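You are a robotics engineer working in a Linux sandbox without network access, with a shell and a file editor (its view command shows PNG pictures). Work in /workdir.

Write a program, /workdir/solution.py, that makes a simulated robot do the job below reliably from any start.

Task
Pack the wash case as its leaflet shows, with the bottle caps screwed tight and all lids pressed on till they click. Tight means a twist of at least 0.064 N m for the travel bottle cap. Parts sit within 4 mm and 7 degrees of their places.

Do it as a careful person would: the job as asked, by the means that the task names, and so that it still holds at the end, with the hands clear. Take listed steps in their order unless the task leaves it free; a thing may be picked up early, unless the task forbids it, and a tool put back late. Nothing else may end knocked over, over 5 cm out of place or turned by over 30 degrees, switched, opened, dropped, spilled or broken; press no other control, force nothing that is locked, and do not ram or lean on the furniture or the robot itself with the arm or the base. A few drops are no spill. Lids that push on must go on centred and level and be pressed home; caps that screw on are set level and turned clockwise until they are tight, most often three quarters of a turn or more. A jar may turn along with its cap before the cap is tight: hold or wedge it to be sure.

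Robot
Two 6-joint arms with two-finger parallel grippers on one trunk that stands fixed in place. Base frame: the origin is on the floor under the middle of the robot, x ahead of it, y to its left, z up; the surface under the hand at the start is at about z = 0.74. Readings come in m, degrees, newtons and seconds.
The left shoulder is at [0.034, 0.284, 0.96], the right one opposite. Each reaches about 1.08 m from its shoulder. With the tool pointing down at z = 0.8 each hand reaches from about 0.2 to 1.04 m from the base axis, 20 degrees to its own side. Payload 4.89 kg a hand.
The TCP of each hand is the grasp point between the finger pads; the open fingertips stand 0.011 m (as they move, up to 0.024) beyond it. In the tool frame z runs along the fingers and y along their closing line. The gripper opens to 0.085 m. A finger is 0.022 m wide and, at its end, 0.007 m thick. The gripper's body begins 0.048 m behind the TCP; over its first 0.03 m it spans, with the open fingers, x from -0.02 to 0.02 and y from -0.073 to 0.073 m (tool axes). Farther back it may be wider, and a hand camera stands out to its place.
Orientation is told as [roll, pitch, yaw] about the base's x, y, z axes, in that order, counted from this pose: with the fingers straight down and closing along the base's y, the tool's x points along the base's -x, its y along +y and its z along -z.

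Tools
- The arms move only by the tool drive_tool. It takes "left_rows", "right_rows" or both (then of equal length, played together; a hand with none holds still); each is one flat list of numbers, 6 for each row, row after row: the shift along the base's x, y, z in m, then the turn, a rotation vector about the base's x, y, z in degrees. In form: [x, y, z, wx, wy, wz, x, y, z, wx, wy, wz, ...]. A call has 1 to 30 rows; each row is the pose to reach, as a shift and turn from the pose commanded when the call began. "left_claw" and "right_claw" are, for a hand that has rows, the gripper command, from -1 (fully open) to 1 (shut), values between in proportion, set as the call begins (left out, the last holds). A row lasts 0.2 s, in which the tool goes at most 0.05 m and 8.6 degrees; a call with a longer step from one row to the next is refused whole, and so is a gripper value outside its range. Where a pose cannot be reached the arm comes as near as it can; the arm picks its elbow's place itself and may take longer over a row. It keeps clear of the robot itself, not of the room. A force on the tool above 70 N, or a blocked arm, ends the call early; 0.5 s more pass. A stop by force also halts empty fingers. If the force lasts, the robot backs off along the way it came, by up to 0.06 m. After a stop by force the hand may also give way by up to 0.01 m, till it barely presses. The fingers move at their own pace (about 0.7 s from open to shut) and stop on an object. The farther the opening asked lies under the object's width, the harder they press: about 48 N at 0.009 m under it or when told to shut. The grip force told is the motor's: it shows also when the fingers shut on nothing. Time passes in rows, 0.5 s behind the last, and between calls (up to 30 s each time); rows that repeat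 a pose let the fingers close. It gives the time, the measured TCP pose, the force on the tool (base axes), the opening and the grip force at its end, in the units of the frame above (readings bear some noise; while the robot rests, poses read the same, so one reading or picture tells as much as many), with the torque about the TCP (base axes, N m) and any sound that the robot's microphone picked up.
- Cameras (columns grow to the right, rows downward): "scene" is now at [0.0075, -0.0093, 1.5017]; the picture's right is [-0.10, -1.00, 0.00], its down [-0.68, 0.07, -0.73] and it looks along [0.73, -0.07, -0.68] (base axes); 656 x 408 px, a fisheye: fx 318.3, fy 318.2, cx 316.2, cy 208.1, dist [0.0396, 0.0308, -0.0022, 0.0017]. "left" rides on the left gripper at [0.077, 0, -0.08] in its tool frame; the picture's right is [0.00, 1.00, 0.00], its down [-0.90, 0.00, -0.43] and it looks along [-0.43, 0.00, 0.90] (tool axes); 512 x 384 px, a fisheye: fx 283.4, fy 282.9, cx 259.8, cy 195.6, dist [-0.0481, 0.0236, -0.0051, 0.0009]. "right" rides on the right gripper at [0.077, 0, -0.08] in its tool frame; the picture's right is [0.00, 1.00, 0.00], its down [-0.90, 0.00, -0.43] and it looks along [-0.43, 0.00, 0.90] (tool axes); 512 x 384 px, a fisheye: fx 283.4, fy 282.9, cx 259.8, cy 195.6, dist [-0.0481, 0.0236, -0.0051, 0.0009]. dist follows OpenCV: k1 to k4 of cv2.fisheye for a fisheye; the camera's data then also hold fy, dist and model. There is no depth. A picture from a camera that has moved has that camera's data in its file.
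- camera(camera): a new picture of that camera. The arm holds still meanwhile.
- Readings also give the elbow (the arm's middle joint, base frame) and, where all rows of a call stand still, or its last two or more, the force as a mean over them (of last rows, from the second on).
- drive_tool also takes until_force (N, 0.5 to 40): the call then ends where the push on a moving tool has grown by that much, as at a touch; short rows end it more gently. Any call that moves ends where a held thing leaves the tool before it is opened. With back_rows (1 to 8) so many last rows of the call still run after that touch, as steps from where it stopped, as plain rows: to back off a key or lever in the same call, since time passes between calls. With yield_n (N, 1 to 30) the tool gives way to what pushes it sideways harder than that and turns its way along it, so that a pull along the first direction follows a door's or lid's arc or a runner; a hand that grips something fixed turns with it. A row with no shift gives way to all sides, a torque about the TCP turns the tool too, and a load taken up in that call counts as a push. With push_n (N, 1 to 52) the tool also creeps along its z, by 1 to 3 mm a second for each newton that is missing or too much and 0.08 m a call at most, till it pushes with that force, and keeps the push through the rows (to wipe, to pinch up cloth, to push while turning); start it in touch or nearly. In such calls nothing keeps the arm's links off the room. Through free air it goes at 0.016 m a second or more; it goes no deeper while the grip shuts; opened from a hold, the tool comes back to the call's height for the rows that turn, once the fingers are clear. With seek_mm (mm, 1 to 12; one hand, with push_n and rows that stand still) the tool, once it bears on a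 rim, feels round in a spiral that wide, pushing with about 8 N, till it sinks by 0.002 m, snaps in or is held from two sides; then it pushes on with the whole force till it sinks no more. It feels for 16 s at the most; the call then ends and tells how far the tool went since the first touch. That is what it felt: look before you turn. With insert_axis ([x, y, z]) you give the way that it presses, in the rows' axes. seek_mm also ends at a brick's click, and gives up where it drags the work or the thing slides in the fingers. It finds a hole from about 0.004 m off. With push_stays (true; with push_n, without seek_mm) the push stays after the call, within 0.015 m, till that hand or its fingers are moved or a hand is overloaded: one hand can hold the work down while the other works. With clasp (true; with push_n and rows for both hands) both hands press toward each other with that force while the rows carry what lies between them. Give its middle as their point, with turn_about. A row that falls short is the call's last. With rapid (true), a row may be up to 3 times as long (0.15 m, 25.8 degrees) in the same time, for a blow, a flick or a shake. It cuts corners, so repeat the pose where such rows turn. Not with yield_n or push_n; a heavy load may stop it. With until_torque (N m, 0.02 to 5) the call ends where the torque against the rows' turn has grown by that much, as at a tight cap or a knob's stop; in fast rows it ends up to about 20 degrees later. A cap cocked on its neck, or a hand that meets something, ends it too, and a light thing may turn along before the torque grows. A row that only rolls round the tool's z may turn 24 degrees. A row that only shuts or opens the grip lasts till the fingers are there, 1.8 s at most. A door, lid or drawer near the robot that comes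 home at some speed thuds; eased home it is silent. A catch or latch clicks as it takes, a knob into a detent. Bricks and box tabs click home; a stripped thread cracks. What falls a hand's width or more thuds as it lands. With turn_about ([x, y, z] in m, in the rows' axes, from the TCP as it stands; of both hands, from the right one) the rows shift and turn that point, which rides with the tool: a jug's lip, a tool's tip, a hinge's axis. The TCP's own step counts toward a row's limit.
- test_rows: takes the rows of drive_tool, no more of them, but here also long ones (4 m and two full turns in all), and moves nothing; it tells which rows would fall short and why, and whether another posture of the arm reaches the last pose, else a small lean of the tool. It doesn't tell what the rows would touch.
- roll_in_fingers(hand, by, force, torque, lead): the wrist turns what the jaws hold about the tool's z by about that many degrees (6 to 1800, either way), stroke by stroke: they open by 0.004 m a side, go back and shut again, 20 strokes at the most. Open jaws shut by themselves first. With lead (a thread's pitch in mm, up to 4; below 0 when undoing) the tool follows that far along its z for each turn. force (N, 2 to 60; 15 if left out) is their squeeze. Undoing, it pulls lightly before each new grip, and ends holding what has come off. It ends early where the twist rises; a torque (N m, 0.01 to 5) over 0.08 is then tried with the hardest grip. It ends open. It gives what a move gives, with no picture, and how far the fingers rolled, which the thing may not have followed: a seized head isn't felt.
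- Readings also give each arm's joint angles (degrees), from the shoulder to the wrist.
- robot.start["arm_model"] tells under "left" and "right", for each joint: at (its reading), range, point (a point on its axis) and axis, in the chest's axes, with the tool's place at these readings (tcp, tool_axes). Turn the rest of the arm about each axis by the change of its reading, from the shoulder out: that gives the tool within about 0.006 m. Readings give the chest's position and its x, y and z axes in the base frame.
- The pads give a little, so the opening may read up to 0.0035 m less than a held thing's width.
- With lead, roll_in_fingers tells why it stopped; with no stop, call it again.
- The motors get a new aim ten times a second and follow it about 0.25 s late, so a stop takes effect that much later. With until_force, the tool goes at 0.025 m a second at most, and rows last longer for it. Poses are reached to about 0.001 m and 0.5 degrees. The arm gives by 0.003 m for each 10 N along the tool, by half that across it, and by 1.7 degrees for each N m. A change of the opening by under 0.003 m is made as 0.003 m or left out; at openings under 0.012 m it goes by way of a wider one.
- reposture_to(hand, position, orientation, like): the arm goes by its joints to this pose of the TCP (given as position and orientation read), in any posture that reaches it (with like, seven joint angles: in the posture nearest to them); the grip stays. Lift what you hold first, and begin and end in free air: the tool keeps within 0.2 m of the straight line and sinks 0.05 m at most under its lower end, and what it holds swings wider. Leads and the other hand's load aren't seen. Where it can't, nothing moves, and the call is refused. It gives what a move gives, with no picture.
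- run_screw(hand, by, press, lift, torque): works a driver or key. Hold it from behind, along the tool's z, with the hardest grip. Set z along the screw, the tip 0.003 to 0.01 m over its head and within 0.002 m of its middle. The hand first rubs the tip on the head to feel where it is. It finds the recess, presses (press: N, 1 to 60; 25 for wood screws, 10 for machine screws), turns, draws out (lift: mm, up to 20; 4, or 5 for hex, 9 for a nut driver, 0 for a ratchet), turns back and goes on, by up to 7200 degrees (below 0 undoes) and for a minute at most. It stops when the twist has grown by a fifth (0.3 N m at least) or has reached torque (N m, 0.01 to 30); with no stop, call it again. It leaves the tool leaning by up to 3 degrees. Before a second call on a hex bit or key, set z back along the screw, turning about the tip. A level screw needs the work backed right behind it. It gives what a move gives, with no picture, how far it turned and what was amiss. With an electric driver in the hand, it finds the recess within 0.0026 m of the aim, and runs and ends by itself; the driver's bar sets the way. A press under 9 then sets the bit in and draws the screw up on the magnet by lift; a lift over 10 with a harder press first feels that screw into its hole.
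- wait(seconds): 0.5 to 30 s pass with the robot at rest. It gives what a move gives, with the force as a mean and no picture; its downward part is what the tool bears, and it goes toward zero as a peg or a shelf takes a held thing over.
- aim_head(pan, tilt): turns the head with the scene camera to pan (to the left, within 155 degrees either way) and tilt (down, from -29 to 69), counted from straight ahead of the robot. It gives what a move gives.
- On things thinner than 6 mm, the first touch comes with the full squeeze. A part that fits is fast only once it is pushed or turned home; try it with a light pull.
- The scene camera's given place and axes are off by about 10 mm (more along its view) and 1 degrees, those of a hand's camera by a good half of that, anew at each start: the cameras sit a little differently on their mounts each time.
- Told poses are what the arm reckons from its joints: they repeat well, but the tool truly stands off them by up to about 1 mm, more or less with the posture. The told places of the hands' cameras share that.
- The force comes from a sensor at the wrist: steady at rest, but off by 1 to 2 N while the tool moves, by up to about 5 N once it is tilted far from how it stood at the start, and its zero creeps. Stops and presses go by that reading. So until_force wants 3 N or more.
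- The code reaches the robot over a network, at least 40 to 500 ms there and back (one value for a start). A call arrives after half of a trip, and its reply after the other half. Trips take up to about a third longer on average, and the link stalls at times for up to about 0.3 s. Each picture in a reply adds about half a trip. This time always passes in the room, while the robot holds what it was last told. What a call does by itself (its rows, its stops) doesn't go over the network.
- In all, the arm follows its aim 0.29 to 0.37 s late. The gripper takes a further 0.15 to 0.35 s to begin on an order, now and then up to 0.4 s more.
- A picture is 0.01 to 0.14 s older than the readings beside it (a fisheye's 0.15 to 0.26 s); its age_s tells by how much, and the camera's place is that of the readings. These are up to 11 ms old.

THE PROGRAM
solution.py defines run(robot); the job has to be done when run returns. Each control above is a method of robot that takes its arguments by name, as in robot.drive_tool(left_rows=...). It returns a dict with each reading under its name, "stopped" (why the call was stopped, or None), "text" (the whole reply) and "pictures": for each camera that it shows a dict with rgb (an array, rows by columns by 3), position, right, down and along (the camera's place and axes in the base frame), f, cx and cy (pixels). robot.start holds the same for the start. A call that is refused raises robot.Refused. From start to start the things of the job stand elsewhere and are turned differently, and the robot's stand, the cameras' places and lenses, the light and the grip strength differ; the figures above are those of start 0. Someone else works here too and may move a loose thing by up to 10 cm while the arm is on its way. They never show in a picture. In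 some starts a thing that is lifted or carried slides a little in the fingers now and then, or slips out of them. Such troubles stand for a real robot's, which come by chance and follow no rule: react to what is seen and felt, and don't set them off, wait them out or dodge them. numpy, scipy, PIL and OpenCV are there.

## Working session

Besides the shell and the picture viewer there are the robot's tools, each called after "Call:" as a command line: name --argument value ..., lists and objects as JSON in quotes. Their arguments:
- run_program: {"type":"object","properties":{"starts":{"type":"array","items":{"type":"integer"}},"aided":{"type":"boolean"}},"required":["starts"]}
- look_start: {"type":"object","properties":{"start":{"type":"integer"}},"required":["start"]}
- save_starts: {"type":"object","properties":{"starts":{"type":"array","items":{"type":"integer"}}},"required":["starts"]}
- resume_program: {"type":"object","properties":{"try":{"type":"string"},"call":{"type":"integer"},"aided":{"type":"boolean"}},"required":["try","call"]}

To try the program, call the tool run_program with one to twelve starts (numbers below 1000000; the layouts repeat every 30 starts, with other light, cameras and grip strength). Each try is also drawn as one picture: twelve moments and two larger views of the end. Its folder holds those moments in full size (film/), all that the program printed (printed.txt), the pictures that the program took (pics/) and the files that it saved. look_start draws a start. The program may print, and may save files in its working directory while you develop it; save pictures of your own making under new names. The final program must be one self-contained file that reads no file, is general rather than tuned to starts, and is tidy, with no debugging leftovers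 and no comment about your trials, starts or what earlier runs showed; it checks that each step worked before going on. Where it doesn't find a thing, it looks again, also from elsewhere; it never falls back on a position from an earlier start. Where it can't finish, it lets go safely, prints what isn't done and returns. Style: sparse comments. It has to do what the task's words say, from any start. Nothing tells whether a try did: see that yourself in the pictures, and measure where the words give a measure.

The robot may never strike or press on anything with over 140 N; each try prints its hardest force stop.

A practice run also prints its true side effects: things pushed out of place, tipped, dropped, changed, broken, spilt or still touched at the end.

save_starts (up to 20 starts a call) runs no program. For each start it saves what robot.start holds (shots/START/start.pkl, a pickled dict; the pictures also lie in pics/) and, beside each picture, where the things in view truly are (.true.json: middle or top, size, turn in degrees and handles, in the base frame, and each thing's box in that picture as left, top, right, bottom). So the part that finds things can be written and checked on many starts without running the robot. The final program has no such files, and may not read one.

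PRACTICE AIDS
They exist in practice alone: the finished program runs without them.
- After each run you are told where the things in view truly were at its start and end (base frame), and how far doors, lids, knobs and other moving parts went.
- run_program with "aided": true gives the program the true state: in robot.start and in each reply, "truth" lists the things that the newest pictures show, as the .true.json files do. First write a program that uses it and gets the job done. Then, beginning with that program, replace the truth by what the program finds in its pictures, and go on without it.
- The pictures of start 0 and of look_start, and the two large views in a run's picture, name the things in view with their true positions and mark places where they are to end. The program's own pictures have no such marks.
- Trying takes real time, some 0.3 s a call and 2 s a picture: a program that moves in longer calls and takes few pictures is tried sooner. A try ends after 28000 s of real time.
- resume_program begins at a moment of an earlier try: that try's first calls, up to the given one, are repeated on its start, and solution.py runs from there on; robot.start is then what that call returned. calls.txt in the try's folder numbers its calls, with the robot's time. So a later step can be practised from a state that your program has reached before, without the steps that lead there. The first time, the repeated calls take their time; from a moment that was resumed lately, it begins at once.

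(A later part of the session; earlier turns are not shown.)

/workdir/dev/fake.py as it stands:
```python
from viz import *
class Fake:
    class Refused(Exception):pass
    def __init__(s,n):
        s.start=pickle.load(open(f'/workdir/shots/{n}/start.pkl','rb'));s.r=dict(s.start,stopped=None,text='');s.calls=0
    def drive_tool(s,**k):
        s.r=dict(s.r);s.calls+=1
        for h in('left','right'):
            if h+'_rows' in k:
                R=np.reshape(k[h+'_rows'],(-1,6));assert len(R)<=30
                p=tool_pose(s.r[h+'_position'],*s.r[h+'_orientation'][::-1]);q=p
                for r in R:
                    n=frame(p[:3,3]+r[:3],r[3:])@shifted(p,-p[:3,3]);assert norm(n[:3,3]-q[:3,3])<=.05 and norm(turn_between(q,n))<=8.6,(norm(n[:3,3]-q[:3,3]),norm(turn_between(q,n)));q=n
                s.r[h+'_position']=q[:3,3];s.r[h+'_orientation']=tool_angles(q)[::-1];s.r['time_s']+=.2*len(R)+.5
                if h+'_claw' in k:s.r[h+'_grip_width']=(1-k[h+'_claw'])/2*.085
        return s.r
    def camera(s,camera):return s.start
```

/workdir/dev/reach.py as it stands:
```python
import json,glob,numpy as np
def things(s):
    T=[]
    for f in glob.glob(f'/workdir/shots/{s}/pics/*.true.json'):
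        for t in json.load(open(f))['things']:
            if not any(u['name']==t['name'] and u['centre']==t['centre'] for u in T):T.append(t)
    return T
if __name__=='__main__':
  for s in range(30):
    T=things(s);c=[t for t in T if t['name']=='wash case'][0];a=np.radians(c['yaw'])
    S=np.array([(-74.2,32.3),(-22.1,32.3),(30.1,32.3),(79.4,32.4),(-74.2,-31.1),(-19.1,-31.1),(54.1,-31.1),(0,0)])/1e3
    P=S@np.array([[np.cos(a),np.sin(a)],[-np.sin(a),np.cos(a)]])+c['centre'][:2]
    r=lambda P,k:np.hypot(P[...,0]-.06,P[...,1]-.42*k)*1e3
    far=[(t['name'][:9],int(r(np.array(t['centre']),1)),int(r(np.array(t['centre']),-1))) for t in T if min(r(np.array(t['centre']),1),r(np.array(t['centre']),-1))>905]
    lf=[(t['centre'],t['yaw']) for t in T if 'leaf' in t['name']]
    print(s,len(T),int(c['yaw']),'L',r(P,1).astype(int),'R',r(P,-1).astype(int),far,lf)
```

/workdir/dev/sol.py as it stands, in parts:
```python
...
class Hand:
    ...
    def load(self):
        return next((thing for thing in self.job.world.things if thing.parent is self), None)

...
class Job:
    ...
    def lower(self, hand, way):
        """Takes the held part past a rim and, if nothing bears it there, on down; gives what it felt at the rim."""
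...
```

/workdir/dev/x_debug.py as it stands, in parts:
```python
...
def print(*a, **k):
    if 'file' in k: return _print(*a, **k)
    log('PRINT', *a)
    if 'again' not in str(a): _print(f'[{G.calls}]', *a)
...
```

```bash
cd /workdir/dev/src; cat 60_job.py
```

```text
# ---------------------------------------------------------------- the job

# The twist at which a cap counts as tight, well above the 0.064 N m asked, and the push that holds its bottle.
TIGHT_TWIST, WEDGING_PUSH = 0.095, 20


class Job:
    def __init__(self, robot):
        self.robot, self.reading = robot, robot.start
        self.sounds = ""
        things = {"wash case": Thing("wash case", CASE)}
        for name, kind, host, seat in PACKING:
            things[name] = Thing(name, kind, things[host], seat)
        self.case, *self.parts = things.values()
        self.world = World(list(things.values()))
        self.hands = [Hand(self, "right"), Hand(self, "left")]

    def note(self, reading):
        self.reading = reading
        self.sounds += "".join(line for line in reading["text"].splitlines() if "heard" in line)

    def use(self, hand):
        for other in self.hands:
            if other is not hand:
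                other.park()

    # ------------------------------------------------------------ looking

    def view_of(self, hand, target, distance, turn=0, slant=0):
        """A picture of the target, in a list that is empty if the hand cannot get there."""
        pose = hand.viewpoint(target, distance, turn, slant)
        if pose is None:
            return []
        self.use(hand)
        hand.travel(pose)
        return [hand.picture()]

    def survey(self):
        world, pictures = self.world, self.robot.start["pictures"]
        first = [View(pictures["scene"])] + [View(pictures[hand.name], hand) for hand in self.hands]
        for pan in (0, -45, 45, None):
            world.table = find_table(first)
            if world.table is not None:
                break
            if pan is None:
                raise Trouble("the table is not in sight")
            self.note(self.robot.aim_head(pan=pan, tilt=40))
            first.append(View(self.robot.camera(camera="scene")["pictures"]["scene"]))
        world.leaflet = find_leaflet(first, world.table)
        views = []
        for hand in self.hands:
            views += self.calibrate(hand, first)
            world.table = find_table(views + first[:len(views) < 8], world.table)
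        world.leaflet = find_leaflet(views, world.table)
        world.search(views)

    def calibrate(self, hand, first):
        """Finds how the hand's camera sits on its mount, from pictures of the case; gives them."""
        world, case = self.world, self.case
        spots = [(-0.1, 0.3), (0.08, 0.3)] if hand.side > 0 else [(0.03, -0.2), (-0.1, -0.33)]
        for attempt in range(4):
            hand.mount, hand.calibrated = hand.told_mount, False
            far = [view for x, y in spots for view in self.view_of(hand, (world.table @ upright(x, y))[:3, 3], 0.33)]
            guesses = world.candidates(CASE, far if attempt else first + far, 1) or [world.table]
            near = self.view_of(hand, guesses[0][:3, 3] + CASE.height * UP, 0.31)
            guesses = [guess @ turn for guess in world.candidates(CASE, near, 1) for turn in turns(CASE)] if near else []
            fits = [world.measure(case, near, np.array([15, 15, 6, 1, 1, 6]), guess, reach=10) for guess in guesses]
            if not any(found.sure for found in fits):
                continue
            pose = max(fits, key=lambda found: found.matched).pose
            pose = upright(*pose[:2, 3], TABLE, yaw_of(pose))
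            for turn in (-100, 0, 100):
                near += self.view_of(hand, pose[:3, 3] + CASE.height * UP, 0.21, turn)
            for views, reach in ((near, 24), (near + far, 8)):
                masks = [world.fingers(view) for view in views]
                pose = fit(CASE, pose, views, masks, ROUGHLY, reach=reach, calibrate=True).pose
                hand.calibrated = True
            checks = [world.measure(case, [view], FIXED, pose, reach=2) for view in near]
            if len(near) >= 3 and all(check.sure for check in checks):
                return far + near
        raise Trouble(f"the {hand.name} camera does not find the wash case")

    def hand_for(self, target):
        return max(self.hands, key=lambda hand: 9 * bool(hand.load) + hand.side * target[1] - 0.15 * hand.parked)

    def lookouts(self):
        return put(self.world.table, np.array([(-0.14, 0.33, 0), (0.1, 0.35, 0), (-0.14, 0, 0),
                                               (-0.14, -0.33, 0), (0.1, -0.33, 0)]))

    def find(self, *wanted):
        """Looks round for things that are missing: the wanted ones, and those not looked for yet."""
        world = self.world
        for thing in wanted:
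            if thing.fallen and thing.pose is None:
                self.find_fallen(thing)
        lacking = [thing for thing in world.missing() if not thing.fallen and (thing in wanted or not thing.sought)]
        spots = [(thing.last_seen, 0.3, 0) for thing in lacking if thing.last_seen is not None]
        spots += [(target, distance, turn) for distance, turn in ((0.3, 0), (0.25, 110)) for target in self.lookouts()]
        for target, distance, turn in spots:
            if all(thing.local is not None for thing in lacking):
                break
            for view in self.view_of(self.hand_for(target), target, distance, turn):
                world.observe(view)
        for thing in lacking:
            thing.sought = True
        for thing in wanted:
            if thing.pose is None:
                thing.fallen = thing is not self.case
                raise Trouble(f"the {thing.name} is not to be found")

    def find_fallen(self, part):
        """Looks from several sides for a part that may lie any way round, on the table or on other things."""
        def views_round(target, distance):
            hand = self.hand_for(target)
            return [view for turn, slant in ((-75, 27), (0, 27), (0, 0), (75, 27))
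                    for view in self.view_of(hand, target, distance, turn, slant)]

        for target in [part.last_seen] * (part.last_seen is not None) + list(self.lookouts()):
            for point in self.world.sightings(part.kind, views_round(target, 0.33)):
                if self.world.recognise(part, views_round(point, 0.22), point):
                    return

    def look(self, hand, *wanted, within=0.012):
        """Takes a picture and updates what it shows; a wanted thing must still be about where it was."""
        before = [put(thing.pose, thing.kind.points) for thing in wanted]
        view = hand.picture()
        if hand.load:
            self.follow_slide(hand, view)
        self.world.observe(view, wanted)
        for thing, points in zip(wanted, before):
            if thing.pose is None or norm(put(thing.pose, thing.kind.points) - points).max() > within:
                raise Moved(f"the {thing.name} has moved")
        return view

    def follow_slide(self, hand, view):
        part = hand.load
        slid = part.imprint.follow(view, part.local)
        if slid is not None:
            before, after = (self.world.measure(part, [view], FIXED, hand.pose @ local, reach=2, lenient=True)
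                             for local in (part.local, slid))
            if after.share > before.share:
                part.local = slid

    def refine(self, thing, view):
        """Measures a thing in its place more closely; tells how well it matched."""
        found = self.world.measure(thing, [view], SEATED, reach=4)
        if found.sure:
            thing.set(found.pose, thing.parent)
        return found

    # ------------------------------------------------------------ carrying

    def homes(self, part):
        return lifted(part.home @ turns(part.kind), (part.seat.loose + 1) * MM)

    def free_spots(self, part, around):
        """Poses on the table, near a point, at which the part is clear of everything, whichever way it lies."""
        world = self.world
        size = max(part.kind.radius, part.kind.height / 2)
        grid = plan_grid(world.table, TABLE_SIZE, 0.025, TABLE).reshape(-1, 3)
        gap = np.minimum(world.room_gap(grid), world.edge_gap(grid) - 0.02)
        for thing in world.standing():
            if thing is not part:
                shadow = put(thing.pose, thing.kind.skin[::3])[:, :2]
                gap = np.minimum(gap, norm(grid[:, None, :2] - shadow).min(1))
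        cost, spots = norm(grid - around) + np.where(gap > size + 0.025, 0, 9 - gap), []
        while len(spots) < 8 and (cost.min() < 8 or not spots):
            spots.append(grid[cost.argmin()])
            cost[norm(grid - spots[-1]) < 0.06] = np.inf
        return np.array([upright(*spot) @ turn for spot in spots for turn in YAWS[::3]])

    def pick(self, part, hand, grip):
        hold = grip.hold
        self.use(hand)
        low = part.pose @ grip.grasp
        above = highest(part.pose, part.kind.points) + 0.012 - lowest(low, np.vstack(gripper(wide(hold))))
        hand.travel(hand.raised(backed_off(low, above), wide(hold)), wide(hold))
        for height in (above, 0):
            self.look(hand, part)
            low = part.pose @ grip.grasp
            if np.isinf(work_cost(hand, low[None], wide(hold), margin=LEEWAY)[0]):
                raise Moved(f"something stands in the way of the {part.name}")
            start = backed_off(low, above)
            hand.go(lifted(start, hand.aim[2, 3] - start[2, 3]))
            if not hand.go(backed_off(low, height), 0.005, rest=2, until_force=7):
                part.lose()
                raise Trouble(f"the fingers met something beside the {part.name}")
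        pose = part.pose
        self.look(hand, part, within=0.005)
        part.set(pose, part.parent)
        part.last_seen, part.rest = part.middle, grip.rest
        hand.grip((hold.width - part.kind.squeeze) * MM, free=False)
        if not hand.holds(hold) or not self.take_over(hand, part, hold):
            hand.grip(wide(hold))
            part.lose()
            raise Trouble(f"the fingers did not take the {part.name} as meant")

    def take_over(self, hand, part, hold):
        """Measures how the part sits in the shut fingers; tells whether that is about as planned."""
        view = hand.picture()
        part.hold = hold
        part.set(part.pose, hand)
        part.local[1, 3] -= put(part.local, np.array([[0, 0, (hold.tips + 5) * MM]]))[0, 1]
        across = unit(hand.pose[:3, 0] * (1, 1, 0))
        found = self.world.measure(part, [view], GRIPPED, reach=5)
        fits = [self.world.measure(part, [view], GRIPPED, shifted(part.pose, off * across), reach=5, lenient=True)
                for off in np.arange(-42, 43, 3) * MM]
        near, far = (max([0.0] + [other.share for other in fits
                                  if (norm(other.pose[:3, 3] - part.pose[:3, 3]) > 7 * MM) == beside])
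                     for beside in (False, True))
        if far > max(near + 0.1, 0.4):
            part.set(part.pose)
            return False
        if found.share > 0.4:
            part.set(found.pose, hand)
        part.imprint = Imprint(part, view, self.world.fingers(view))
        return True

    def set_down(self, hand, spots):
        """Puts the held part on the best of the spots or, if the hand can reach none, on whatever is below."""
        part = hand.load
        goal, cost = best_placing(hand, part, wide(part.hold), part.local, spots @ part.rest, LEEWAY)
        if np.isinf(cost):
            goal, part.fallen = lifted(part.pose, TABLE - lowest(part.pose, part.kind.points)), True
        hand.travel(lifted(goal @ inverse(part.local), 0.012))
        self.look(hand)
        hand.go(lifted(goal @ inverse(part.local), -0.006), 0.0015, free=False, until_force=5)
        part.fallen |= abs(part.pose[2, 3] - goal[2, 3]) > 5 * MM
        part.set(goal)
        hand.grip(wide(part.hold), free=False)
        hand.rise(rest=2)
        if part.fallen:
            part.lose()
        else:
            self.look(hand)

    def place(self, hand):
        """Sets the held part into its place; where it lands on a rim, tries beside, or with a corner first."""
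        part = hand.load
        seat, centring = part.seat, Centring(part)
        self.find(self.case)
        goal, cost = best_placing(hand, part, ajar(part.hold), part.local, self.homes(part), LEEWAY)
        if np.isinf(cost):
            raise Trouble(f"the {part.name} cannot be put in as it is held")
        turn = upright(yaw=yaw_of(inverse(part.home) @ goal))

        def tool_at(offset):
            return part.home @ turn @ offset @ inverse(part.local)

        def crowding(offsets):
            return self.world.crowding(hand, tool_at(offsets), hand.opening, margin=LEEWAY).sum()

        straight = lifted(np.tile(np.eye(4), (3, 1, 1)), np.array([seat.rim + 2.5, seat.rim - 3.5, seat.loose - 3.5]) * MM)
        hand.travel(tool_at(lifted(straight[0], 0.01)))
        corners = sorted((way for way in corner_ways(part) if np.isfinite(crowding(way[:-1]))), key=crowding)
        for attempt in range(12):
            self.refine(part.host, self.look(hand, self.case))
            if corners and attempt % 3:
                corners.append(corners.pop(0))
                self.lower(hand, tool_at(corners[-1]))
            else:
                felt = self.lower(hand, shifted(tool_at(straight), centring.best))
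                centring.blocked(felt, part.home[2, 3] + seat.rim * MM - hand.pose[2, 3],
                                 part.pose[:3, 3] - hand.pose[:3, 3])
            if part.pose[2, 3] < part.home[2, 3] + (seat.loose + 2.2) * MM:
                part.set(lifted(part.home @ turn, bool(seat.fasten) * seat.loose * MM), part.host)
                hand.grip(ajar(part.hold), free=False)
                return
            if part.pose[2, 3] > part.home[2, 3] + (seat.rim + 6) * MM:
                break
            hand.go(lifted(hand.aim, 0.016), 0.005, rest=1)
        raise Trouble(f"the {part.name} does not go in")

    def lower(self, hand, way):
        """Takes the held part past a rim and, if nothing bears it there, on down; gives what it felt at the rim."""
        entry, *passing, bottom = way
        hand.go(lifted(entry, max(hand.aim[2, 3] - entry[2, 3], 6 * MM)))
        if not hand.go(lifted(entry, 1.5 * MM), 0.005, rest=2, until_force=6):
            return np.zeros(6)
        hand.go(entry, rest=1)
        free = hand.wrench
        for pose in passing:
            hand.go(pose, 0.0015, rest=3, free=False)
        felt = hand.wrench - free
        if felt[2] < 3.5:
            hand.go(bottom, 0.0015, rest=1, free=False, until_force=5)
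        return felt

    def fetch(self, part):
        """Takes a part in the hand and grip with which it can be put into its place."""
        self.find(self.case, part)
        plan = None if part.fallen else plan_transfer(self.hands, part, self.homes(part), ajar)
        if plan is None:
            self.stage(part)
        hand, grip = plan
        # In the hand the part will hide its place, so that is measured first, from where the hand will be.
        goal, _ = best_placing(hand, part, ajar(grip.hold), inverse(grip.grasp), self.homes(part))
        self.use(hand)
        hand.travel(hand.raised(goal @ grip.grasp, wide(grip.hold)), wide(grip.hold))
        self.refine(part.host, self.look(hand, self.case, part))
        self.pick(part, hand, grip)

    def bring(self, part):
        if part.fallen and part.parent in self.hands:
            self.set_down(part.parent, self.free_spots(part, part.last_seen))
        if part.parent not in self.hands:
            self.fetch(part)
        hand = part.parent
        try:
            self.place(hand)
        except Trouble as trouble:
            if hand.load and not isinstance(trouble, Moved):
                self.set_down(hand, self.free_spots(part, part.last_seen))
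            raise
        hand.rise(rest=2)
        if self.refine(part, self.look(hand, self.case)).absent:
            part.lose()
            raise Trouble(f"the {part.name} is not in its place")

    def stage(self, part):
        """Puts a part where both hands reach it well, and a fallen one nearer to upright, to be taken from there."""
        spots = self.free_spots(part, (self.world.table @ upright(-0.18, -0.1 if part.middle[1] < 0 else 0.15))[:3, 3])
        plan = plan_transfer(self.hands, part, spots, wide)
        if plan is None:
            part.lose()
            raise Trouble(f"the {part.name} cannot be gripped where it is")
        self.pick(part, *plan)
        self.set_down(plan[0], spots)
        raise Moved(f"the {part.name} is to be gripped anew")

    # ------------------------------------------------------------ fastening

    def screw(self, cap):
        """Turns the cap stroke by stroke, pressing down to wedge the bottle, till the twist stops it twice."""
        plan = plan_stroke(self.hands, cap)
        if plan is None:
            raise Trouble(f"no hand can turn the {cap.name}")
        hand, grip, span = plan
        hold = CAP.holds[0]
        self.use(hand)
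        hand.travel(hand.raised(cap.pose @ grip, wide(hold)), wide(hold))
        self.refine(cap, self.look(hand, self.case))
        if not hand.go(cap.pose @ grip, 0.005, rest=2, until_force=7):
            raise Trouble(f"the fingers met something beside the {cap.name}")

        def turning(by):
            held = inverse(cap.pose) @ hand.aim
            return [cap.pose @ upright(yaw=-angle) @ held for angle in np.linspace(0, by, int(abs(by) / 8) + 2)[1:]]

        turned = stops = 0
        while turned < 1100:
            hand.grip(0.0, free=False)
            if not hand.holds(hold):
                hand.grip(wide(hold))
                cap.lose()
                raise Trouble(f"the fingers missed the {cap.name}")
            first, angle = hand.pose, 0
            while angle < span - 15 and stops < 2:
                hand.push(WEDGING_PUSH)
                stops += not hand.push(WEDGING_PUSH, turning(span - angle), until_torque=TIGHT_TWIST)
                angle = (10 - yaw_of(hand.pose @ inverse(first))) % 360 - 10
            turned += angle
            hand.push(1)
            cap.set(lifted(cap.pose, hand.pose[2, 3] - first[2, 3]), cap.parent)
            hand.grip(ajar(hold) + 4 * MM)
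            if stops == 2:
                if cap.pose[2, 3] > cap.home[2, 3] + 2.2 * MM:
                    raise Trouble(f"the {cap.name} binds before it is down")
                cap.set(cap.home, cap.parent)
                return
            hand.drive(turning(-angle))
            hand.go(cap.pose @ grip, rest=2)
        raise Trouble(f"the {cap.name} does not get tight")

    def press(self, lid):
        """Presses the lid's middle with the shut fingers, harder each time, till it clicks."""
        plan = plan_press(self.hands, lid)
        if plan is None:
            raise Trouble(f"no hand can press the {lid.name}")
        hand, touch = plan
        self.use(hand)
        hand.travel(hand.raised(lid.pose @ touch, 0.0), 0.0)
        self.look(hand, self.case)
        if hand.go(lifted(lid.pose @ touch, 0.006), 0.005, until_force=6):
            hand.go(lifted(lid.pose @ touch, -0.006), 0.0015, free=False, until_force=5)
        height = hand.pose[2, 3] - (lid.pose @ touch)[2, 3]
        for force in (20, 32, 43, 52, 52):
            if "snap" not in self.sounds and height < 3.5 * MM:
                hand.push(force)
                height = hand.pose[2, 3] - (lid.pose @ touch)[2, 3]
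        hand.go(lifted(hand.aim, 0.035), 0.01)
        if "snap" not in self.sounds or height > 2.5 * MM:
            print(f"the {lid.name} does not click home; taking it off again")
            lid.set(lifted(lid.pose, max(height, 0)), lid.host)
            self.stage(lid)
        lid.set(lifted(lid.pose, lid.home[2, 3] - lid.pose[2, 3]), lid.host)

    # ------------------------------------------------------------ the whole

    def pack(self, part):
        """Brings and fastens a part, starting over after any trouble that has not come up too often yet."""
        troubles = []
        while not part.done:
            try:
                if part.fallen or part.parent is not part.host:
                    self.sounds = ""
                    self.bring(part)
                if part.seat.fasten:
                    self.find(self.case)
                    (self.screw if part.seat.fasten == "screw" else self.press)(part)
                part.done = True
            except (Trouble, self.robot.Refused) as trouble:
                troubles.append(str(trouble))
                if troubles.count(troubles[-1]) > 5 or len(troubles) > 20:
                    raise
                print(f"{trouble}; trying again")

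    def finish(self):
        """Puts down whatever is still held, and takes the hands out of the way."""
        for hand in sorted(self.hands, key=lambda hand: hand.parked):
            try:
                if hand.load:
                    self.set_down(hand, self.free_spots(hand.load, hand.load.last_seen))
                elif hand.opening > 5 * MM and hand.read("grasp_force") > 6:
                    hand.grip(hand.opening + 8 * MM)
                hand.park()
            except (Trouble, self.robot.Refused) as trouble:
                print(trouble)


def corner_ways(part):
    """For each corner of an oblong part, its poses against its place as it goes in with that corner first.

    The corner dips past the rim with room to spare and is drawn up against it; then the part is levelled.
    """
    seat, half = part.seat, part.kind.points[:, :2].max(0)
    spare = 1 if seat.fasten else -1
    steps = ((seat.rim + 2.5, 2.5, 4.5), (seat.rim - 2.5, 2.5, 4.5), (seat.rim - 2.5, -1.3, 4.5),
             (seat.rim - 3.5, -1.3, 0), (seat.loose - 3.5, -0.9, 0))
    for signs in np.array([(1, 1), (-1, -1), (1, -1), (-1, 1)] * part.kind.oblong):
        corner, tip = np.r_[signs * half, 0], np.degrees(np.cross(UP, np.r_[signs / (2 * half), 0]))
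        yield np.array([frame(corner + MM * np.r_[signs * spare * out, height], MM * rise * tip) @ frame(-corner)
                        for height, out, rise in steps])


class Centring:
    """Where a part's place is likeliest to be, against where it was seen, given the tries that met a rim."""

    def __init__(self, part):
        steps = np.arange(-3, 3.1, 0.25) * MM
        self.offsets = np.stack(np.meshgrid(steps, steps, [0.0]), -1).reshape(-1, 3)
        self.belief = (1 + (norm(self.offsets) / (0.8 * MM)) ** 2) ** -2.0
        self.covers = bool(part.seat.fasten)

    @property
    def best(self):
        return self.offsets[self.belief.argmax()]

    def blocked(self, wrench, rim_height, foot):
        force, torque = wrench[:3], wrench[3:]
        away = self.offsets - self.best
        self.belief *= 1 - 0.92 * np.exp(-(norm(away) / (0.75 * MM)) ** 4)
        if force[2] > 3:
            contact = (np.array([-torque[1], torque[0]]) + rim_height * force[:2]) / force[2] - foot[:2]
            towards = contact / max(norm(contact), 0.012) * (1 if self.covers else -1)
            self.belief *= 1 + 0.75 * unit(away[:, :2]) @ towards


def run(robot):
    job = Job(robot)
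    try:
        job.survey()
        for part in job.parts:
            job.pack(part)
    except (Trouble, robot.Refused) as trouble:
        print(f"Stopped: {trouble}.")
    if job.world.leaflet is not None:
        job.finish()
    left = [part.name for part in job.parts if not part.done]
    print("Not done: " + ", ".join(left) + "." if left else "The wash case is packed and shut.")
```

```bash
cd /workdir/dev; python3 - <<'E'
import json,glob
f=sorted(glob.glob('../shots/20/pics/*scene*.true.json'))[0]
d=json.load(open(f))
for t in (d if isinstance(d,list) else d.get('things',d)):
    if 'leaf' in str(t).lower() or 'stand' in str(t).lower(): print(t)
E
cat t11.py; cat x_debug.py; cat x_drop.py; cat ev.sh lg.sh; ls ../runs | tail -20
```

```text
# planner on all layouts from the truth
from t9 import *
from fake import Fake
from reach import things
tables=pickle.load(open('tables.pkl','rb'))
def setup(n):
    job=Job(Fake(n));w=job.world;P=job.robot.start['pictures'];V=[View(p) for p in P.values()]
    w.table=shifted(find_table(V),(.012,0,0));w.leaflet=find_leaflet(V,w.table)
    T=list(things(n))
    for t in w.things:
        u=[u for u in T if u['name']==tname(t)][0];T.remove(u);t.set(upright(*u['centre'][:2],TABLE,u['yaw']))
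    return job
if __name__=='__main__':
  for n in map(int,sys.argv[1:]):
    job=setup(n);s='';t0=time.time()
    for part in job.parts:
        p=plan_transfer(job.hands,part,job.homes(part),ajar)
        if p is None:s+=f' {part.name}:NONE'
        else:
            s+=f" {p[0].name[0]}{tool_angles(p[1].grasp)[1]:.0f}"+"abcd"[part.kind.holds.index(p[1].hold)].strip('a')
            for h in job.hands:h.parked=h is not p[0]
        part.set(lifted(part.home,part.seat.loose*MM*bool(part.seat.fasten)),part.host)
        if part.seat.fasten=='screw':
            q=plan_stroke(job.hands,part);s+='[NONE]' if q is None else f"[{q[0].name[0]}{tool_angles(q[1])[1]:.0f}:{q[2]}]"
        if part.seat.fasten=='press':
            q=plan_press(job.hands,part);s+='[NONE]' if q is None else f"[{q[0].name[0]}{tool_angles(q[1])[1]:.0f}]"
        part.set(part.home,part.host)
    print(n,s.replace('-0(','0(').replace('-0:','0:').replace('-0]','0]'),round(time.time()-t0))
# ================= debug wrappers (not part of the final program)
import os, pickle, time, traceback, copy, json
np.set_printoptions(precision=2, suppress=True, linewidth=220)
CFG = json.load(open('/workdir/dev/cfg.json')) if os.path.exists('/workdir/dev/cfg.json') else {}
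LOG = open('log.txt', 'w')
class G: job = None; calls = 0; truth = {}; pics = 0; last_truth = None
def log(*a):
    t = G.job.reading['time_s'] if G.job else 0
    print(f'[{G.calls:4d} {t:6.1f}]', *a, file=LOG, flush=True)
_print = print
def print(*a, **k):
    if 'file' in k: return _print(*a, **k)
    log('PRINT', *a)
    if 'again' not in str(a): _print(f'[{G.calls}]', *a)
class Spy:
    def __init__(s, r): s.r = r; s.start = r.start; s.Refused = r.Refused
    def __getattr__(s, name):
        f = getattr(s.r, name)
        def call(**k):
            try: out = f(**k)
            except s.Refused as e:
                G.calls += 1; log('REFUSED', name, e); raise
            G.calls += 1
            if name == 'camera':
                G.last_pic = out['pictures'][k['camera']]; G.last_truth = out.get('truth')
            elif name == 'drive_tool':
                h = 'left' if 'left_rows' in k else 'right'
                R = np.reshape(k[h + '_rows'], (-1, 6))
                o = {a: b for a, b in k.items() if 'rows' not in a and a != 'insert_axis'}
                heard = [l for l in out['text'].splitlines() if 'heard' in l or 'short' in l or 'slid' in l or 'left the' in l]
                log(f"  {h[0]} n{len(R)} d{R[-1][:3]*1e3} w{R[-1][3:]}", ' '.join(f'{a[-6:]}={b:.3g}' for a, b in o.items()),
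                    '-> p', np.round(np.array(out[h + '_position']) * 1e3, 1), 'o', np.array(out[h + '_orientation']), 'F', np.array(out[h + '_contact_force']),
                    'T', np.round(out[h + '_ft_torque'], 3).tolist(), f"g{out[h+'_grip_width']*1e3:.1f}/{out[h+'_grasp_force']:.0f}", out['stopped'] or '', *heard)
            return out
        return call
def tname(t):
    n = t.name
    if n.endswith("cap"): return 'travel bottle cap'
    if n.endswith("pot's lid"): return 'cream pot lid'
    return {'soap': 'guest soap', 'soap dish': 'travel soap dish'}.get(n, n)
def terr(t):
    if t.pose is None or not G.last_truth: return None
    c = put(t.pose, UP[None] * t.kind.height / 2)[0]
    T = [u for u in G.last_truth if u['name'] == tname(t) and 'centre' in u]
    if not T: return None
    u = min(T, key=lambda u: norm(np.array(u['centre']) - c))
    e = (c - u['centre']) * 1e3
    if norm(e) > 60 and t.kind.colour == 'white': return None
    return np.r_[e, (yaw_of(t.pose) - u.get('yaw', 0) + 90) % 180 - 90] if t.kind.oblong else e
def state(job):
    idx = lambda p: None if p is None else ('hand', job.hands.index(p)) if isinstance(p, Hand) else ('thing', job.world.things.index(p))
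    return dict(things=[dict({k: v for k, v in vars(t).items() if k not in ('kind', 'host', 'seat', 'parent', 'hold', 'imprint')}, imprint=t.imprint and vars(t.imprint) if isinstance(t.parent, Hand) else None, parent=idx(t.parent),
                             hold=None if t.hold is None else t.kind.holds.index(t.hold)) for t in job.world.things],
                hands=[{k: v for k, v in vars(h).items() if k != 'job'} for h in job.hands],
                world={k: v for k, v in vars(job.world).items() if k not in ('things', 'case')}, sounds=job.sounds,
                reading={k: v for k, v in job.reading.items() if k not in ('pictures', 'arm_model')})
def restore(job, s):
    s = copy.deepcopy(s)
    for t, d in zip(job.world.things, s['things']):
        p = d.pop('parent'); h = d.pop('hold'); im = d.pop('imprint', None); vars(t).update(d)
        if im: t.imprint = Imprint.__new__(Imprint); vars(t.imprint).update(im)
        t.parent = None if p is None else (job.hands if p[0] == 'hand' else job.world.things)[p[1]]
        t.hold = None if h is None else t.kind.holds[h]
    for h, d in zip(job.hands, s['hands']): vars(h).update(d)
    vars(job.world).update(s['world']); job.sounds = s['sounds']; job.reading = s['reading']
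def wrap_method(cls, name, before=None, after=None):
    f = getattr(cls, name)
    def g(self, *a, **k):
        if before: before(self, *a, **k)
        r = f(self, *a, **k)
        if after: after(self, r, *a, **k)
        return r
    setattr(cls, name, g)
def keep_picture(hand, view):
    pic = dict(G.last_pic); pic['rgb'] = np.asarray(pic['rgb'], np.uint8)
    os.makedirs('v', exist_ok=True)
    pickle.dump(dict(pic=pic, hand=hand.name, state=state(hand.job), truth=G.last_truth), open(f'v/{G.calls:04d}.pkl', 'wb'))
    log('picture', hand.name)
wrap_method(Hand, 'picture', after=keep_picture)
def after_observe(w, r, view, wanted=()):
    s = []
    for t in w.things:
        e = terr(t)
        if t.local is None: s.append(f'{t.name}:LOST')
        elif e is not None and (norm(e[:3]) > 2.5 or isinstance(t.parent, Hand) or t.kind is CASE): s.append(f'{t.name}:{e}')
    log('   errs', ' '.join(s))
wrap_method(World, 'observe', after=after_observe)
def after_measure(w, r, thing, views, give, guess=None, **k):
    if guess is None and k.get('reach') != 14 and (thing.parent is not None or not r.sure or thing.kind is CASE):
        d = inverse(thing.pose) @ r.pose
        if r.shown: log(f'   fit {thing.name} give{give[0]} {r.matched}/{r.shown}={r.share:.2f} move', (r.pose[:3, 3] - thing.pose[:3, 3]) * 1e3, turn_between(thing.pose, r.pose))
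wrap_method(World, 'measure', after=after_measure)
for _n in ('pick', 'place', 'screw', 'press', 'set_down', 'stage', 'find', 'calibrate', 'finish', 'find_fallen'):
    if hasattr(Job, _n):
        def _b(self, *a, _n=_n, **k):
            log('==', _n, *[getattr(x, 'name', '') or (f'{x.hold} lean {180 - lean_of(x.grasp):.0f} rest {lean_of(x.rest):.0f} cost {x.cost:.1f}' if isinstance(x, Grip) else '') for x in a])
        wrap_method(Job, _n, before=_b)
def after_lower(job, r, hand, way):
    p = hand.load
    log(f'   LOWER {p.name} {"corner" if len(way) > 3 else "straight"} felt', r[:3], 'height', round((p.pose[2, 3] - p.home[2, 3]) * 1e3 - p.seat.loose, 1))
wrap_method(Job, 'lower', after=after_lower)
def after_follow(im, r, view, local):
    if r is not None: log('   SLID?', (r[:3, 3] - local[:3, 3]) * 1e3, turn_between(local, r))
wrap_method(Imprint, 'follow', after=after_follow)
def after_recognise(w, r, part, views, point):
    T = [u for u in G.last_truth or [] if u['name'] == tname(part)]
    u = min(T, key=lambda u: norm(np.array(u['centre']) - point)) if T else {}
    log('   RECOGNISE', part.name, r, point, 'views', len(views), '' if not r else f'lean {lean_of(part.pose):.0f} err {terr(part)} parent {part.parent is not None}', 'truth', u.get('centre'), u.get('tilt'))
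wrap_method(World, 'recognise', after=after_recognise)
def before_pack(job, part):
    log('######## pack', part.name, 'cpu', round(time.process_time()))
    pickle.dump(state(job), open(f'state{G.calls}.pkl', 'wb'))
    if CFG.get('until') == part.name: raise Trouble('debug stop')
wrap_method(Job, 'pack', before=before_pack)
_init = Job.__init__
def init(self, robot):
    if CFG.get('resume'): robot.start = dict(robot.start, pictures={k: dict(position=[0,0,0],right=[1,0,0],down=[0,1,0],along=[0,0,1]) for k in ('left','right')})
    _init(self, robot); G.job = self
Job.__init__ = init
if CFG.get('resume'):
    def survey(job):
        restore(job, pickle.load(open(CFG['resume'], 'rb')))
        G.calls = int(CFG['resume'].split('state')[-1][:-4])
    Job.survey = survey
    _pack = Job.pack
    Job.pack = lambda job, part: None if part.done else _pack(job, part)
G.rel = {}
def cap_rel(truth, name):
    b = [u for u in truth if u['name'] == name]; caps = [u for u in truth if u['name'] == 'travel bottle cap']
    if not b or not caps: return None
    c = min(caps, key=lambda u: norm(np.array(u['centre'][:2]) - b[0]['centre'][:2]))
    return c['yaw'] - b[0]['yaw'] if norm(np.array(c['centre'][:2]) - b[0]['centre'][:2]) < 0.01 else None
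def before_screw(job, cap):
    if G.last_truth: G.rel[cap.host.name] = cap_rel(G.last_truth, cap.host.name)
wrap_method(Job, 'screw', before=before_screw)
def verdict(robot):
    truth = robot.camera(camera='scene').get('truth')
    if not truth: return ''
    pickle.dump(truth, open('end_truth.pkl', 'wb'))
    c = [u for u in truth if u['name'] == 'wash case']
    if not c: return 'case unseen'
    poses = {'wash case': upright(*c[0]['centre'][:2], TABLE, c[0]['yaw'])}; bad = []
    for t in G.job.parts:
        poses[t.name] = poses[t.host.name] @ frame(MM * np.array([t.seat.x, t.seat.y, t.seat.z]))
        want = put(poses[t.name], UP[None] * t.kind.height / 2)[0]
        T = [u for u in truth if u['name'] == tname(t)]
        if not T: bad.append(t.name + ':unseen'); continue
        e = min(((np.array(u['centre']) - want) * 1e3 for u in T), key=norm)
        if norm(e[:2]) > 2.8 or abs(e[2]) > 0.75: bad.append(f'{t.name}:{np.round(e, 1)}')
    caps = [None if r is None or cap_rel(truth, n) is None else int((r - cap_rel(truth, n)) % 360 + 360) for n, r in G.rel.items()]
    return f"VERDICT {'BAD ' + ' '.join(bad[:4]) if bad else 'ok'} caps {caps}"
_run = run
def run(robot):
    try: _run(Spy(robot))
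    except Exception:
        log(traceback.format_exc()); raise
    v = verdict(robot); log(v)
    _print('time', G.job.reading['time_s'], 'calls', G.calls, 'cpu', round(time.process_time()), v)
# ================= practice only: lets go of a part on its way, to exercise the recovery
_drive = Hand.drive
G.dropped = set(); G.arm = None
def _rng(job, name):
    import zlib
    return np.random.default_rng(zlib.crc32((name + str(CFG.get('seed', 0)) + str(np.round(job.case.pose[:2, 3], 2))).encode()))
def before_place(job, hand):
    p = hand.load
    if p.name not in G.dropped:
        G.dropped.add(p.name); r = _rng(job, p.name)
        if r.random() < CFG.get('drop', 0) and (not CFG.get('parts') or any(s in p.name for s in CFG['parts'])):
            G.arm = min(r.uniform(*CFG.get('span', (0.1, 1.1))), 1.0)
wrap_method(Job, 'place', before=before_place)
def drive(self, poses, opening=None, free=True, **options):
    if G.arm is not None and self.load and len(poses) > 8:
        k = max(min(int(G.arm * len(poses)), len(poses) - 1) - 3, 1); G.arm = None
        part = self.load; poses = list(poses)
        if not _drive(self, poses[:k], opening, free, **options): return False
        log('DROP', part.name, 'height', round((lowest(part.pose, part.kind.points) - TABLE) * 1e3))
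        check = self.check_grip; self.check_grip = lambda: None
        _drive(self, poses[k:k + 5], (part.hold.width + 5) * MM, free)
        del self.check_grip
        self.drive([self.aim] * 2)
    return _drive(self, poses, opening, free, **options)
Hand.drive = drive
#!/bin/bash
# ev.sh RUN : events
for d in $(ls -d /workdir/runs/$1 /workdir/runs/$1_* 2>/dev/null); do echo "--- $(basename $d)"
grep 'DROP\|RECOG\|PRINT\|VERDICT\|Traceback\|Error\|SLID\|== pick.*rest [19]\|== pick.*lean [5-9][0-9]\|stopped.*70' $d/log.txt | grep -v 'gripped anew' | sed 's/^\[ *\([0-9]*\) *[0-9.]*\] */\1 /; s/  */ /g; s/Hold(width=\([0-9.]*\), tips=\([0-9.]*\)[^)]*)/\1,\2/; s/; trying again//; s/RECOGNISE [a-z'"'"' ]* \(True\|False\) \[[^]]*\] views/R \1/; s/truth \[[^]]*\]/t/; s/parent //; s/PRINT the //; s/== pick [a-z'"'"' ]* \(left\|right\)/pick \1/' | grep -v 'slipped out' | grep -v "R True 4 lean 0 .* False t 0$" | cut -c1-110 | awk '{printf "%s | ", $0} END {print ""}' | sed 's/| \([0-9]* DROP\)/\n\1/g'
done
#!/bin/bash
# lg.sh RUN FROM TO : compact log between call numbers
d=$(ls -d /workdir/runs/$1 /workdir/runs/$1* 2>/dev/null| head -1)
awk -v a=$2 -v b=$3 '{n=substr($0,2,4)+0; if(n>=a&&n<=b)print}' $d/log.txt | grep -v 'picture \|== find' | sed 's/stopped in row \([0-9]*\) ([a-z]* hand): \(.\{22\}\).*/STOP\1 \2/; s/push_n=/P/; s/t_claw=/c/; s/_force=/uf/; s/torque=/ut/; s/  */ /g; s/\[ /[/g; s/ \]/]/g; s/^\[\([0-9]*\) [0-9.]*\]/\1/' | grep -v "${4:-zzzz}" | cut -c1-200
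028_start19
029_start11
029_start14
029_start15
029_start17
029_start20
029_start21
029_start22
029_start23
029_start3
029_start5
030_start3
031_start20
031_start24
031_start25
031_start26
031_start27
031_start28
031_start29
031_start5
```

```bash
cd /workdir/dev; ls ../shots | head; ls ../shots/20 ../shots/20/pics 2>/dev/null; python3 - <<'E'
import json,glob
for f in sorted(glob.glob('../shots/*/pics/*scene*.true.json'))[:1]+glob.glob('../start0/pics/*true*'):
    d=json.load(open(f)); print(f, type(d))
    L=d if isinstance(d,list) else d.get('things',[])
    print([t['name'] for t in L])
E
(time python3 t11.py 0 1 2 3 4 5 6 7 8 9 10 11 12 13 14 > /tmp/t11a.txt) 2>&1 | grep real & python3 t11.py 15 16 17 18 19 20 21 22 23 24 25 26 27 28 29 > /tmp/t11b.txt; wait; cat /tmp/t11a.txt /tmp/t11b.txt
```

```text
0
1
10
11
12
13
14
15
16
17
../shots/20:
pics
start.pkl

../shots/20/pics:
000_left.json
000_left.png
000_left.true.json
000_right.json
000_right.png
000_right.true.json
000_scene.json
000_scene.png
000_scene.true.json
../shots/0/pics/000_scene.true.json <class 'dict'>
['wash case', 'shampoo bottle', 'shower gel bottle', 'conditioner bottle', 'day cream pot', 'night cream pot', 'toothbrush tube', 'travel soap dish', 'guest soap', 'travel bottle cap', 'travel bottle cap', 'travel bottle cap', 'cream pot lid', 'cream pot lid', 'soap dish lid', 'wash case lid']
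real	1m35.650s
0  l12 l0 l6 l0[l0:330] l18[l0:320] l12[l0:330] l12 r6 r0 r0[r0] l0[l0] l6c r0 r0c[r0] r0[r0] 6
1  l42 l6 l24 l0[l0:320] l18[l0:320] l6[r0:330] l12 l0 l0 l0[l0] l0[l0] l0c l0 r0b[r0] r0[r0] 6
2  l24 l0 l0 l0[l0:330] l18[l0:320] l0[l0:320] l0 l0 l18 l0[l0] l0[l0] r-6b r0 r0c[r0] r6[r0] 5
3  l0 l0 l12 l12[l0:330] l0[l0:330] l6[r0:320] l18 l0 l0 l0[l0] l18[l0] l6c r0 r0b[r0] r0[r0] 6
4  l0 l18 l0 l18[l0:330] l24[l0:320] l6[l0:330] l6 l0 l0 l0[l0] l6[l0] l6b r0 r0c[r0] r0[r0] 6
5  r18 l24 l6 l6[l0:320] l6[l0:320] l0[l0:320] l6 l0 l-12 l0[l0] l0[l0] l6c r0 r0b[r0] r-6[r6] 6
6  r12 l24 l6 l0[l0:330] l0[l0:320] l6[l0:320] l12 l0 l0 l0[l0] l18[l0] l0c l0 r0b[r0] r0[r0] 6
7  l18 l0 l6 l0[l0:330] l6[l0:320] l6[r0:330] r0 l18 l0 l0[l0] l6[l0] l0b r0 r0b[r0] r0[r0] 6
8  l12 l42 l18 l6[r0:320] l0[l0:320] l0[l0:320] l0 l6 l12 l6[l6] l0[l0] l18b l0 r0b[r0] r0[r0] 6
9  l12 l6 l30 l12[l-12:140] l0[l0:320] l0[l0:320] l36 l24 l0 l6[l0] l0[l0] l6c r0 r0b[r0] r-6[r0] 6
10  l18 l6 l18 l12[l-18:110] l6[l0:320] l0[l0:320] l0 l12 l0 l12[l12] l18[l0] l6c l-6 r6b[r12] r18[l0] 7
11  l0 l0 l6 l24[l0:320] l0[l0:320] l6[l0:320] l0 l24 l30 l0[l0] l6[l0] l6b r0 r0c[r0] r0[r0] 6
12  l0 l6 l0 r6[l0:320] r0[r0:330] l30[l0:330] l12 l6 l0 l6[l0] l0[l0] l6b l0 r0c[r0] r0[r0] 6
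13  l12 l0 l12 r6[r0:320] r24[r0:320] l42[r0:330] r0 l0 l0 l0[l0] l12[l0] l0b l0 r0b[r0] r0[r0] 6
14  l6 l12 l18 l24[l0:320] l12[l-12:140] l12[l-18:120] l24 l0 l24 l0[l0] l36[l0] l0c r-6 r0c[r6] r42[l6] 7
15  l12 l12 l30 l6[l-12:150] l12[r-6:140] r6[r0:330] l24 l12 l0 l0[l0] l0[l0] l-6c r0 r0b[r0] r6[r0] 7
16  l0 l0 l0 r12[l0:330] l18[l0:330] l18[l0:320] l6 l12 l0 l0[l0] l0[l0] r6c r0 r0c[r0] r0[r0] 5
17  l24 l24 l12 l30[r0:320] r0[r0:330] l24[r0:330] l6 day cream pot:NONE r-6 r24[r6] r6[r-6] r18b r-12 r-12c[r-12] r12[r6] 7
18  l12 l0 l0 l18[l0:330] l0[l0:320] l0[l0:330] l12 l0 l6 l0[l0] l12[l0] l6b r0 r0b[r0] r0[r0] 5
19  l12 l6 l24 l6[l0:320] l24[l0:330] l6[l0:330] l0 l24 l0 l0[l0] l0[l0] l6c r0 r0b[r0] r0[r0] 6
20  l18 l36c l6 l18[r0:330] l6[r0:330] l0[l0:330] l0 l30 l0 l12[l12] l0[l0] l6c l0 r0b[r0] r0[r0] 7
21  l0 l0 l6 l6[l0:330] l0[l0:330] l0[l0:320] l12 l18 l0 l12[l0] l0[l0] l6b r0 r0b[r0] r0[r0] 6
22  r0 l6 l12 l12[l0:320] l18[r0:330] r6[r0:330] r18 r0 r0 r0[r0] r0[r0] r6b r0 r0b[r0] r0[r0] 6
23  l0 r0 l18 l0[l0:320] l0[l0:320] l6[r0:330] r0 r24 l0 l0[l0] l12[l0] l0c r0 r0c[r0] r0[r0] 6
24  r6 r0 r0 r24[r0:330] r0[r0:320] r24[r0:330] r0 r0 r0 r0[r0] r0[r0] r6c r0 r0c[r0] r0[r0] 5
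25  r6 l0 l6 l0[l0:330] l0[l0:330] l6[l0:320] l0 l0 l0 l6[l0] l6[l0] l6c r0 r0c[r0] r0[r0] 6
26  l0 l12 l6 l18[l0:330] l0[l0:320] l6[r0:330] l30 l0 l0 l0[l0] l6[l0] l0b r0 r0c[r0] r6[r0] 6
27  l0 l0 l-18 l0[l0:330] l0[l0:320] l18[l0:330] l0 l12 l6 r0[r0] l6[l6] l0c l0 r0b[r-6] r0[r0] 6
28  l0 l0 l6 l0[l0:330] l6[l0:330] l30[l0:330] l18 l30 l6 l0[l0] l0[l0] r6c r0 r0b[r0] r0[r0] 5
29  l0 l0 l0 l12[l0:320] l0[l0:320] l0[l0:330] l0 l6 l0 l0[l0] l12[l0] l6b l0 r0b[r0] r12[l0] 5
```

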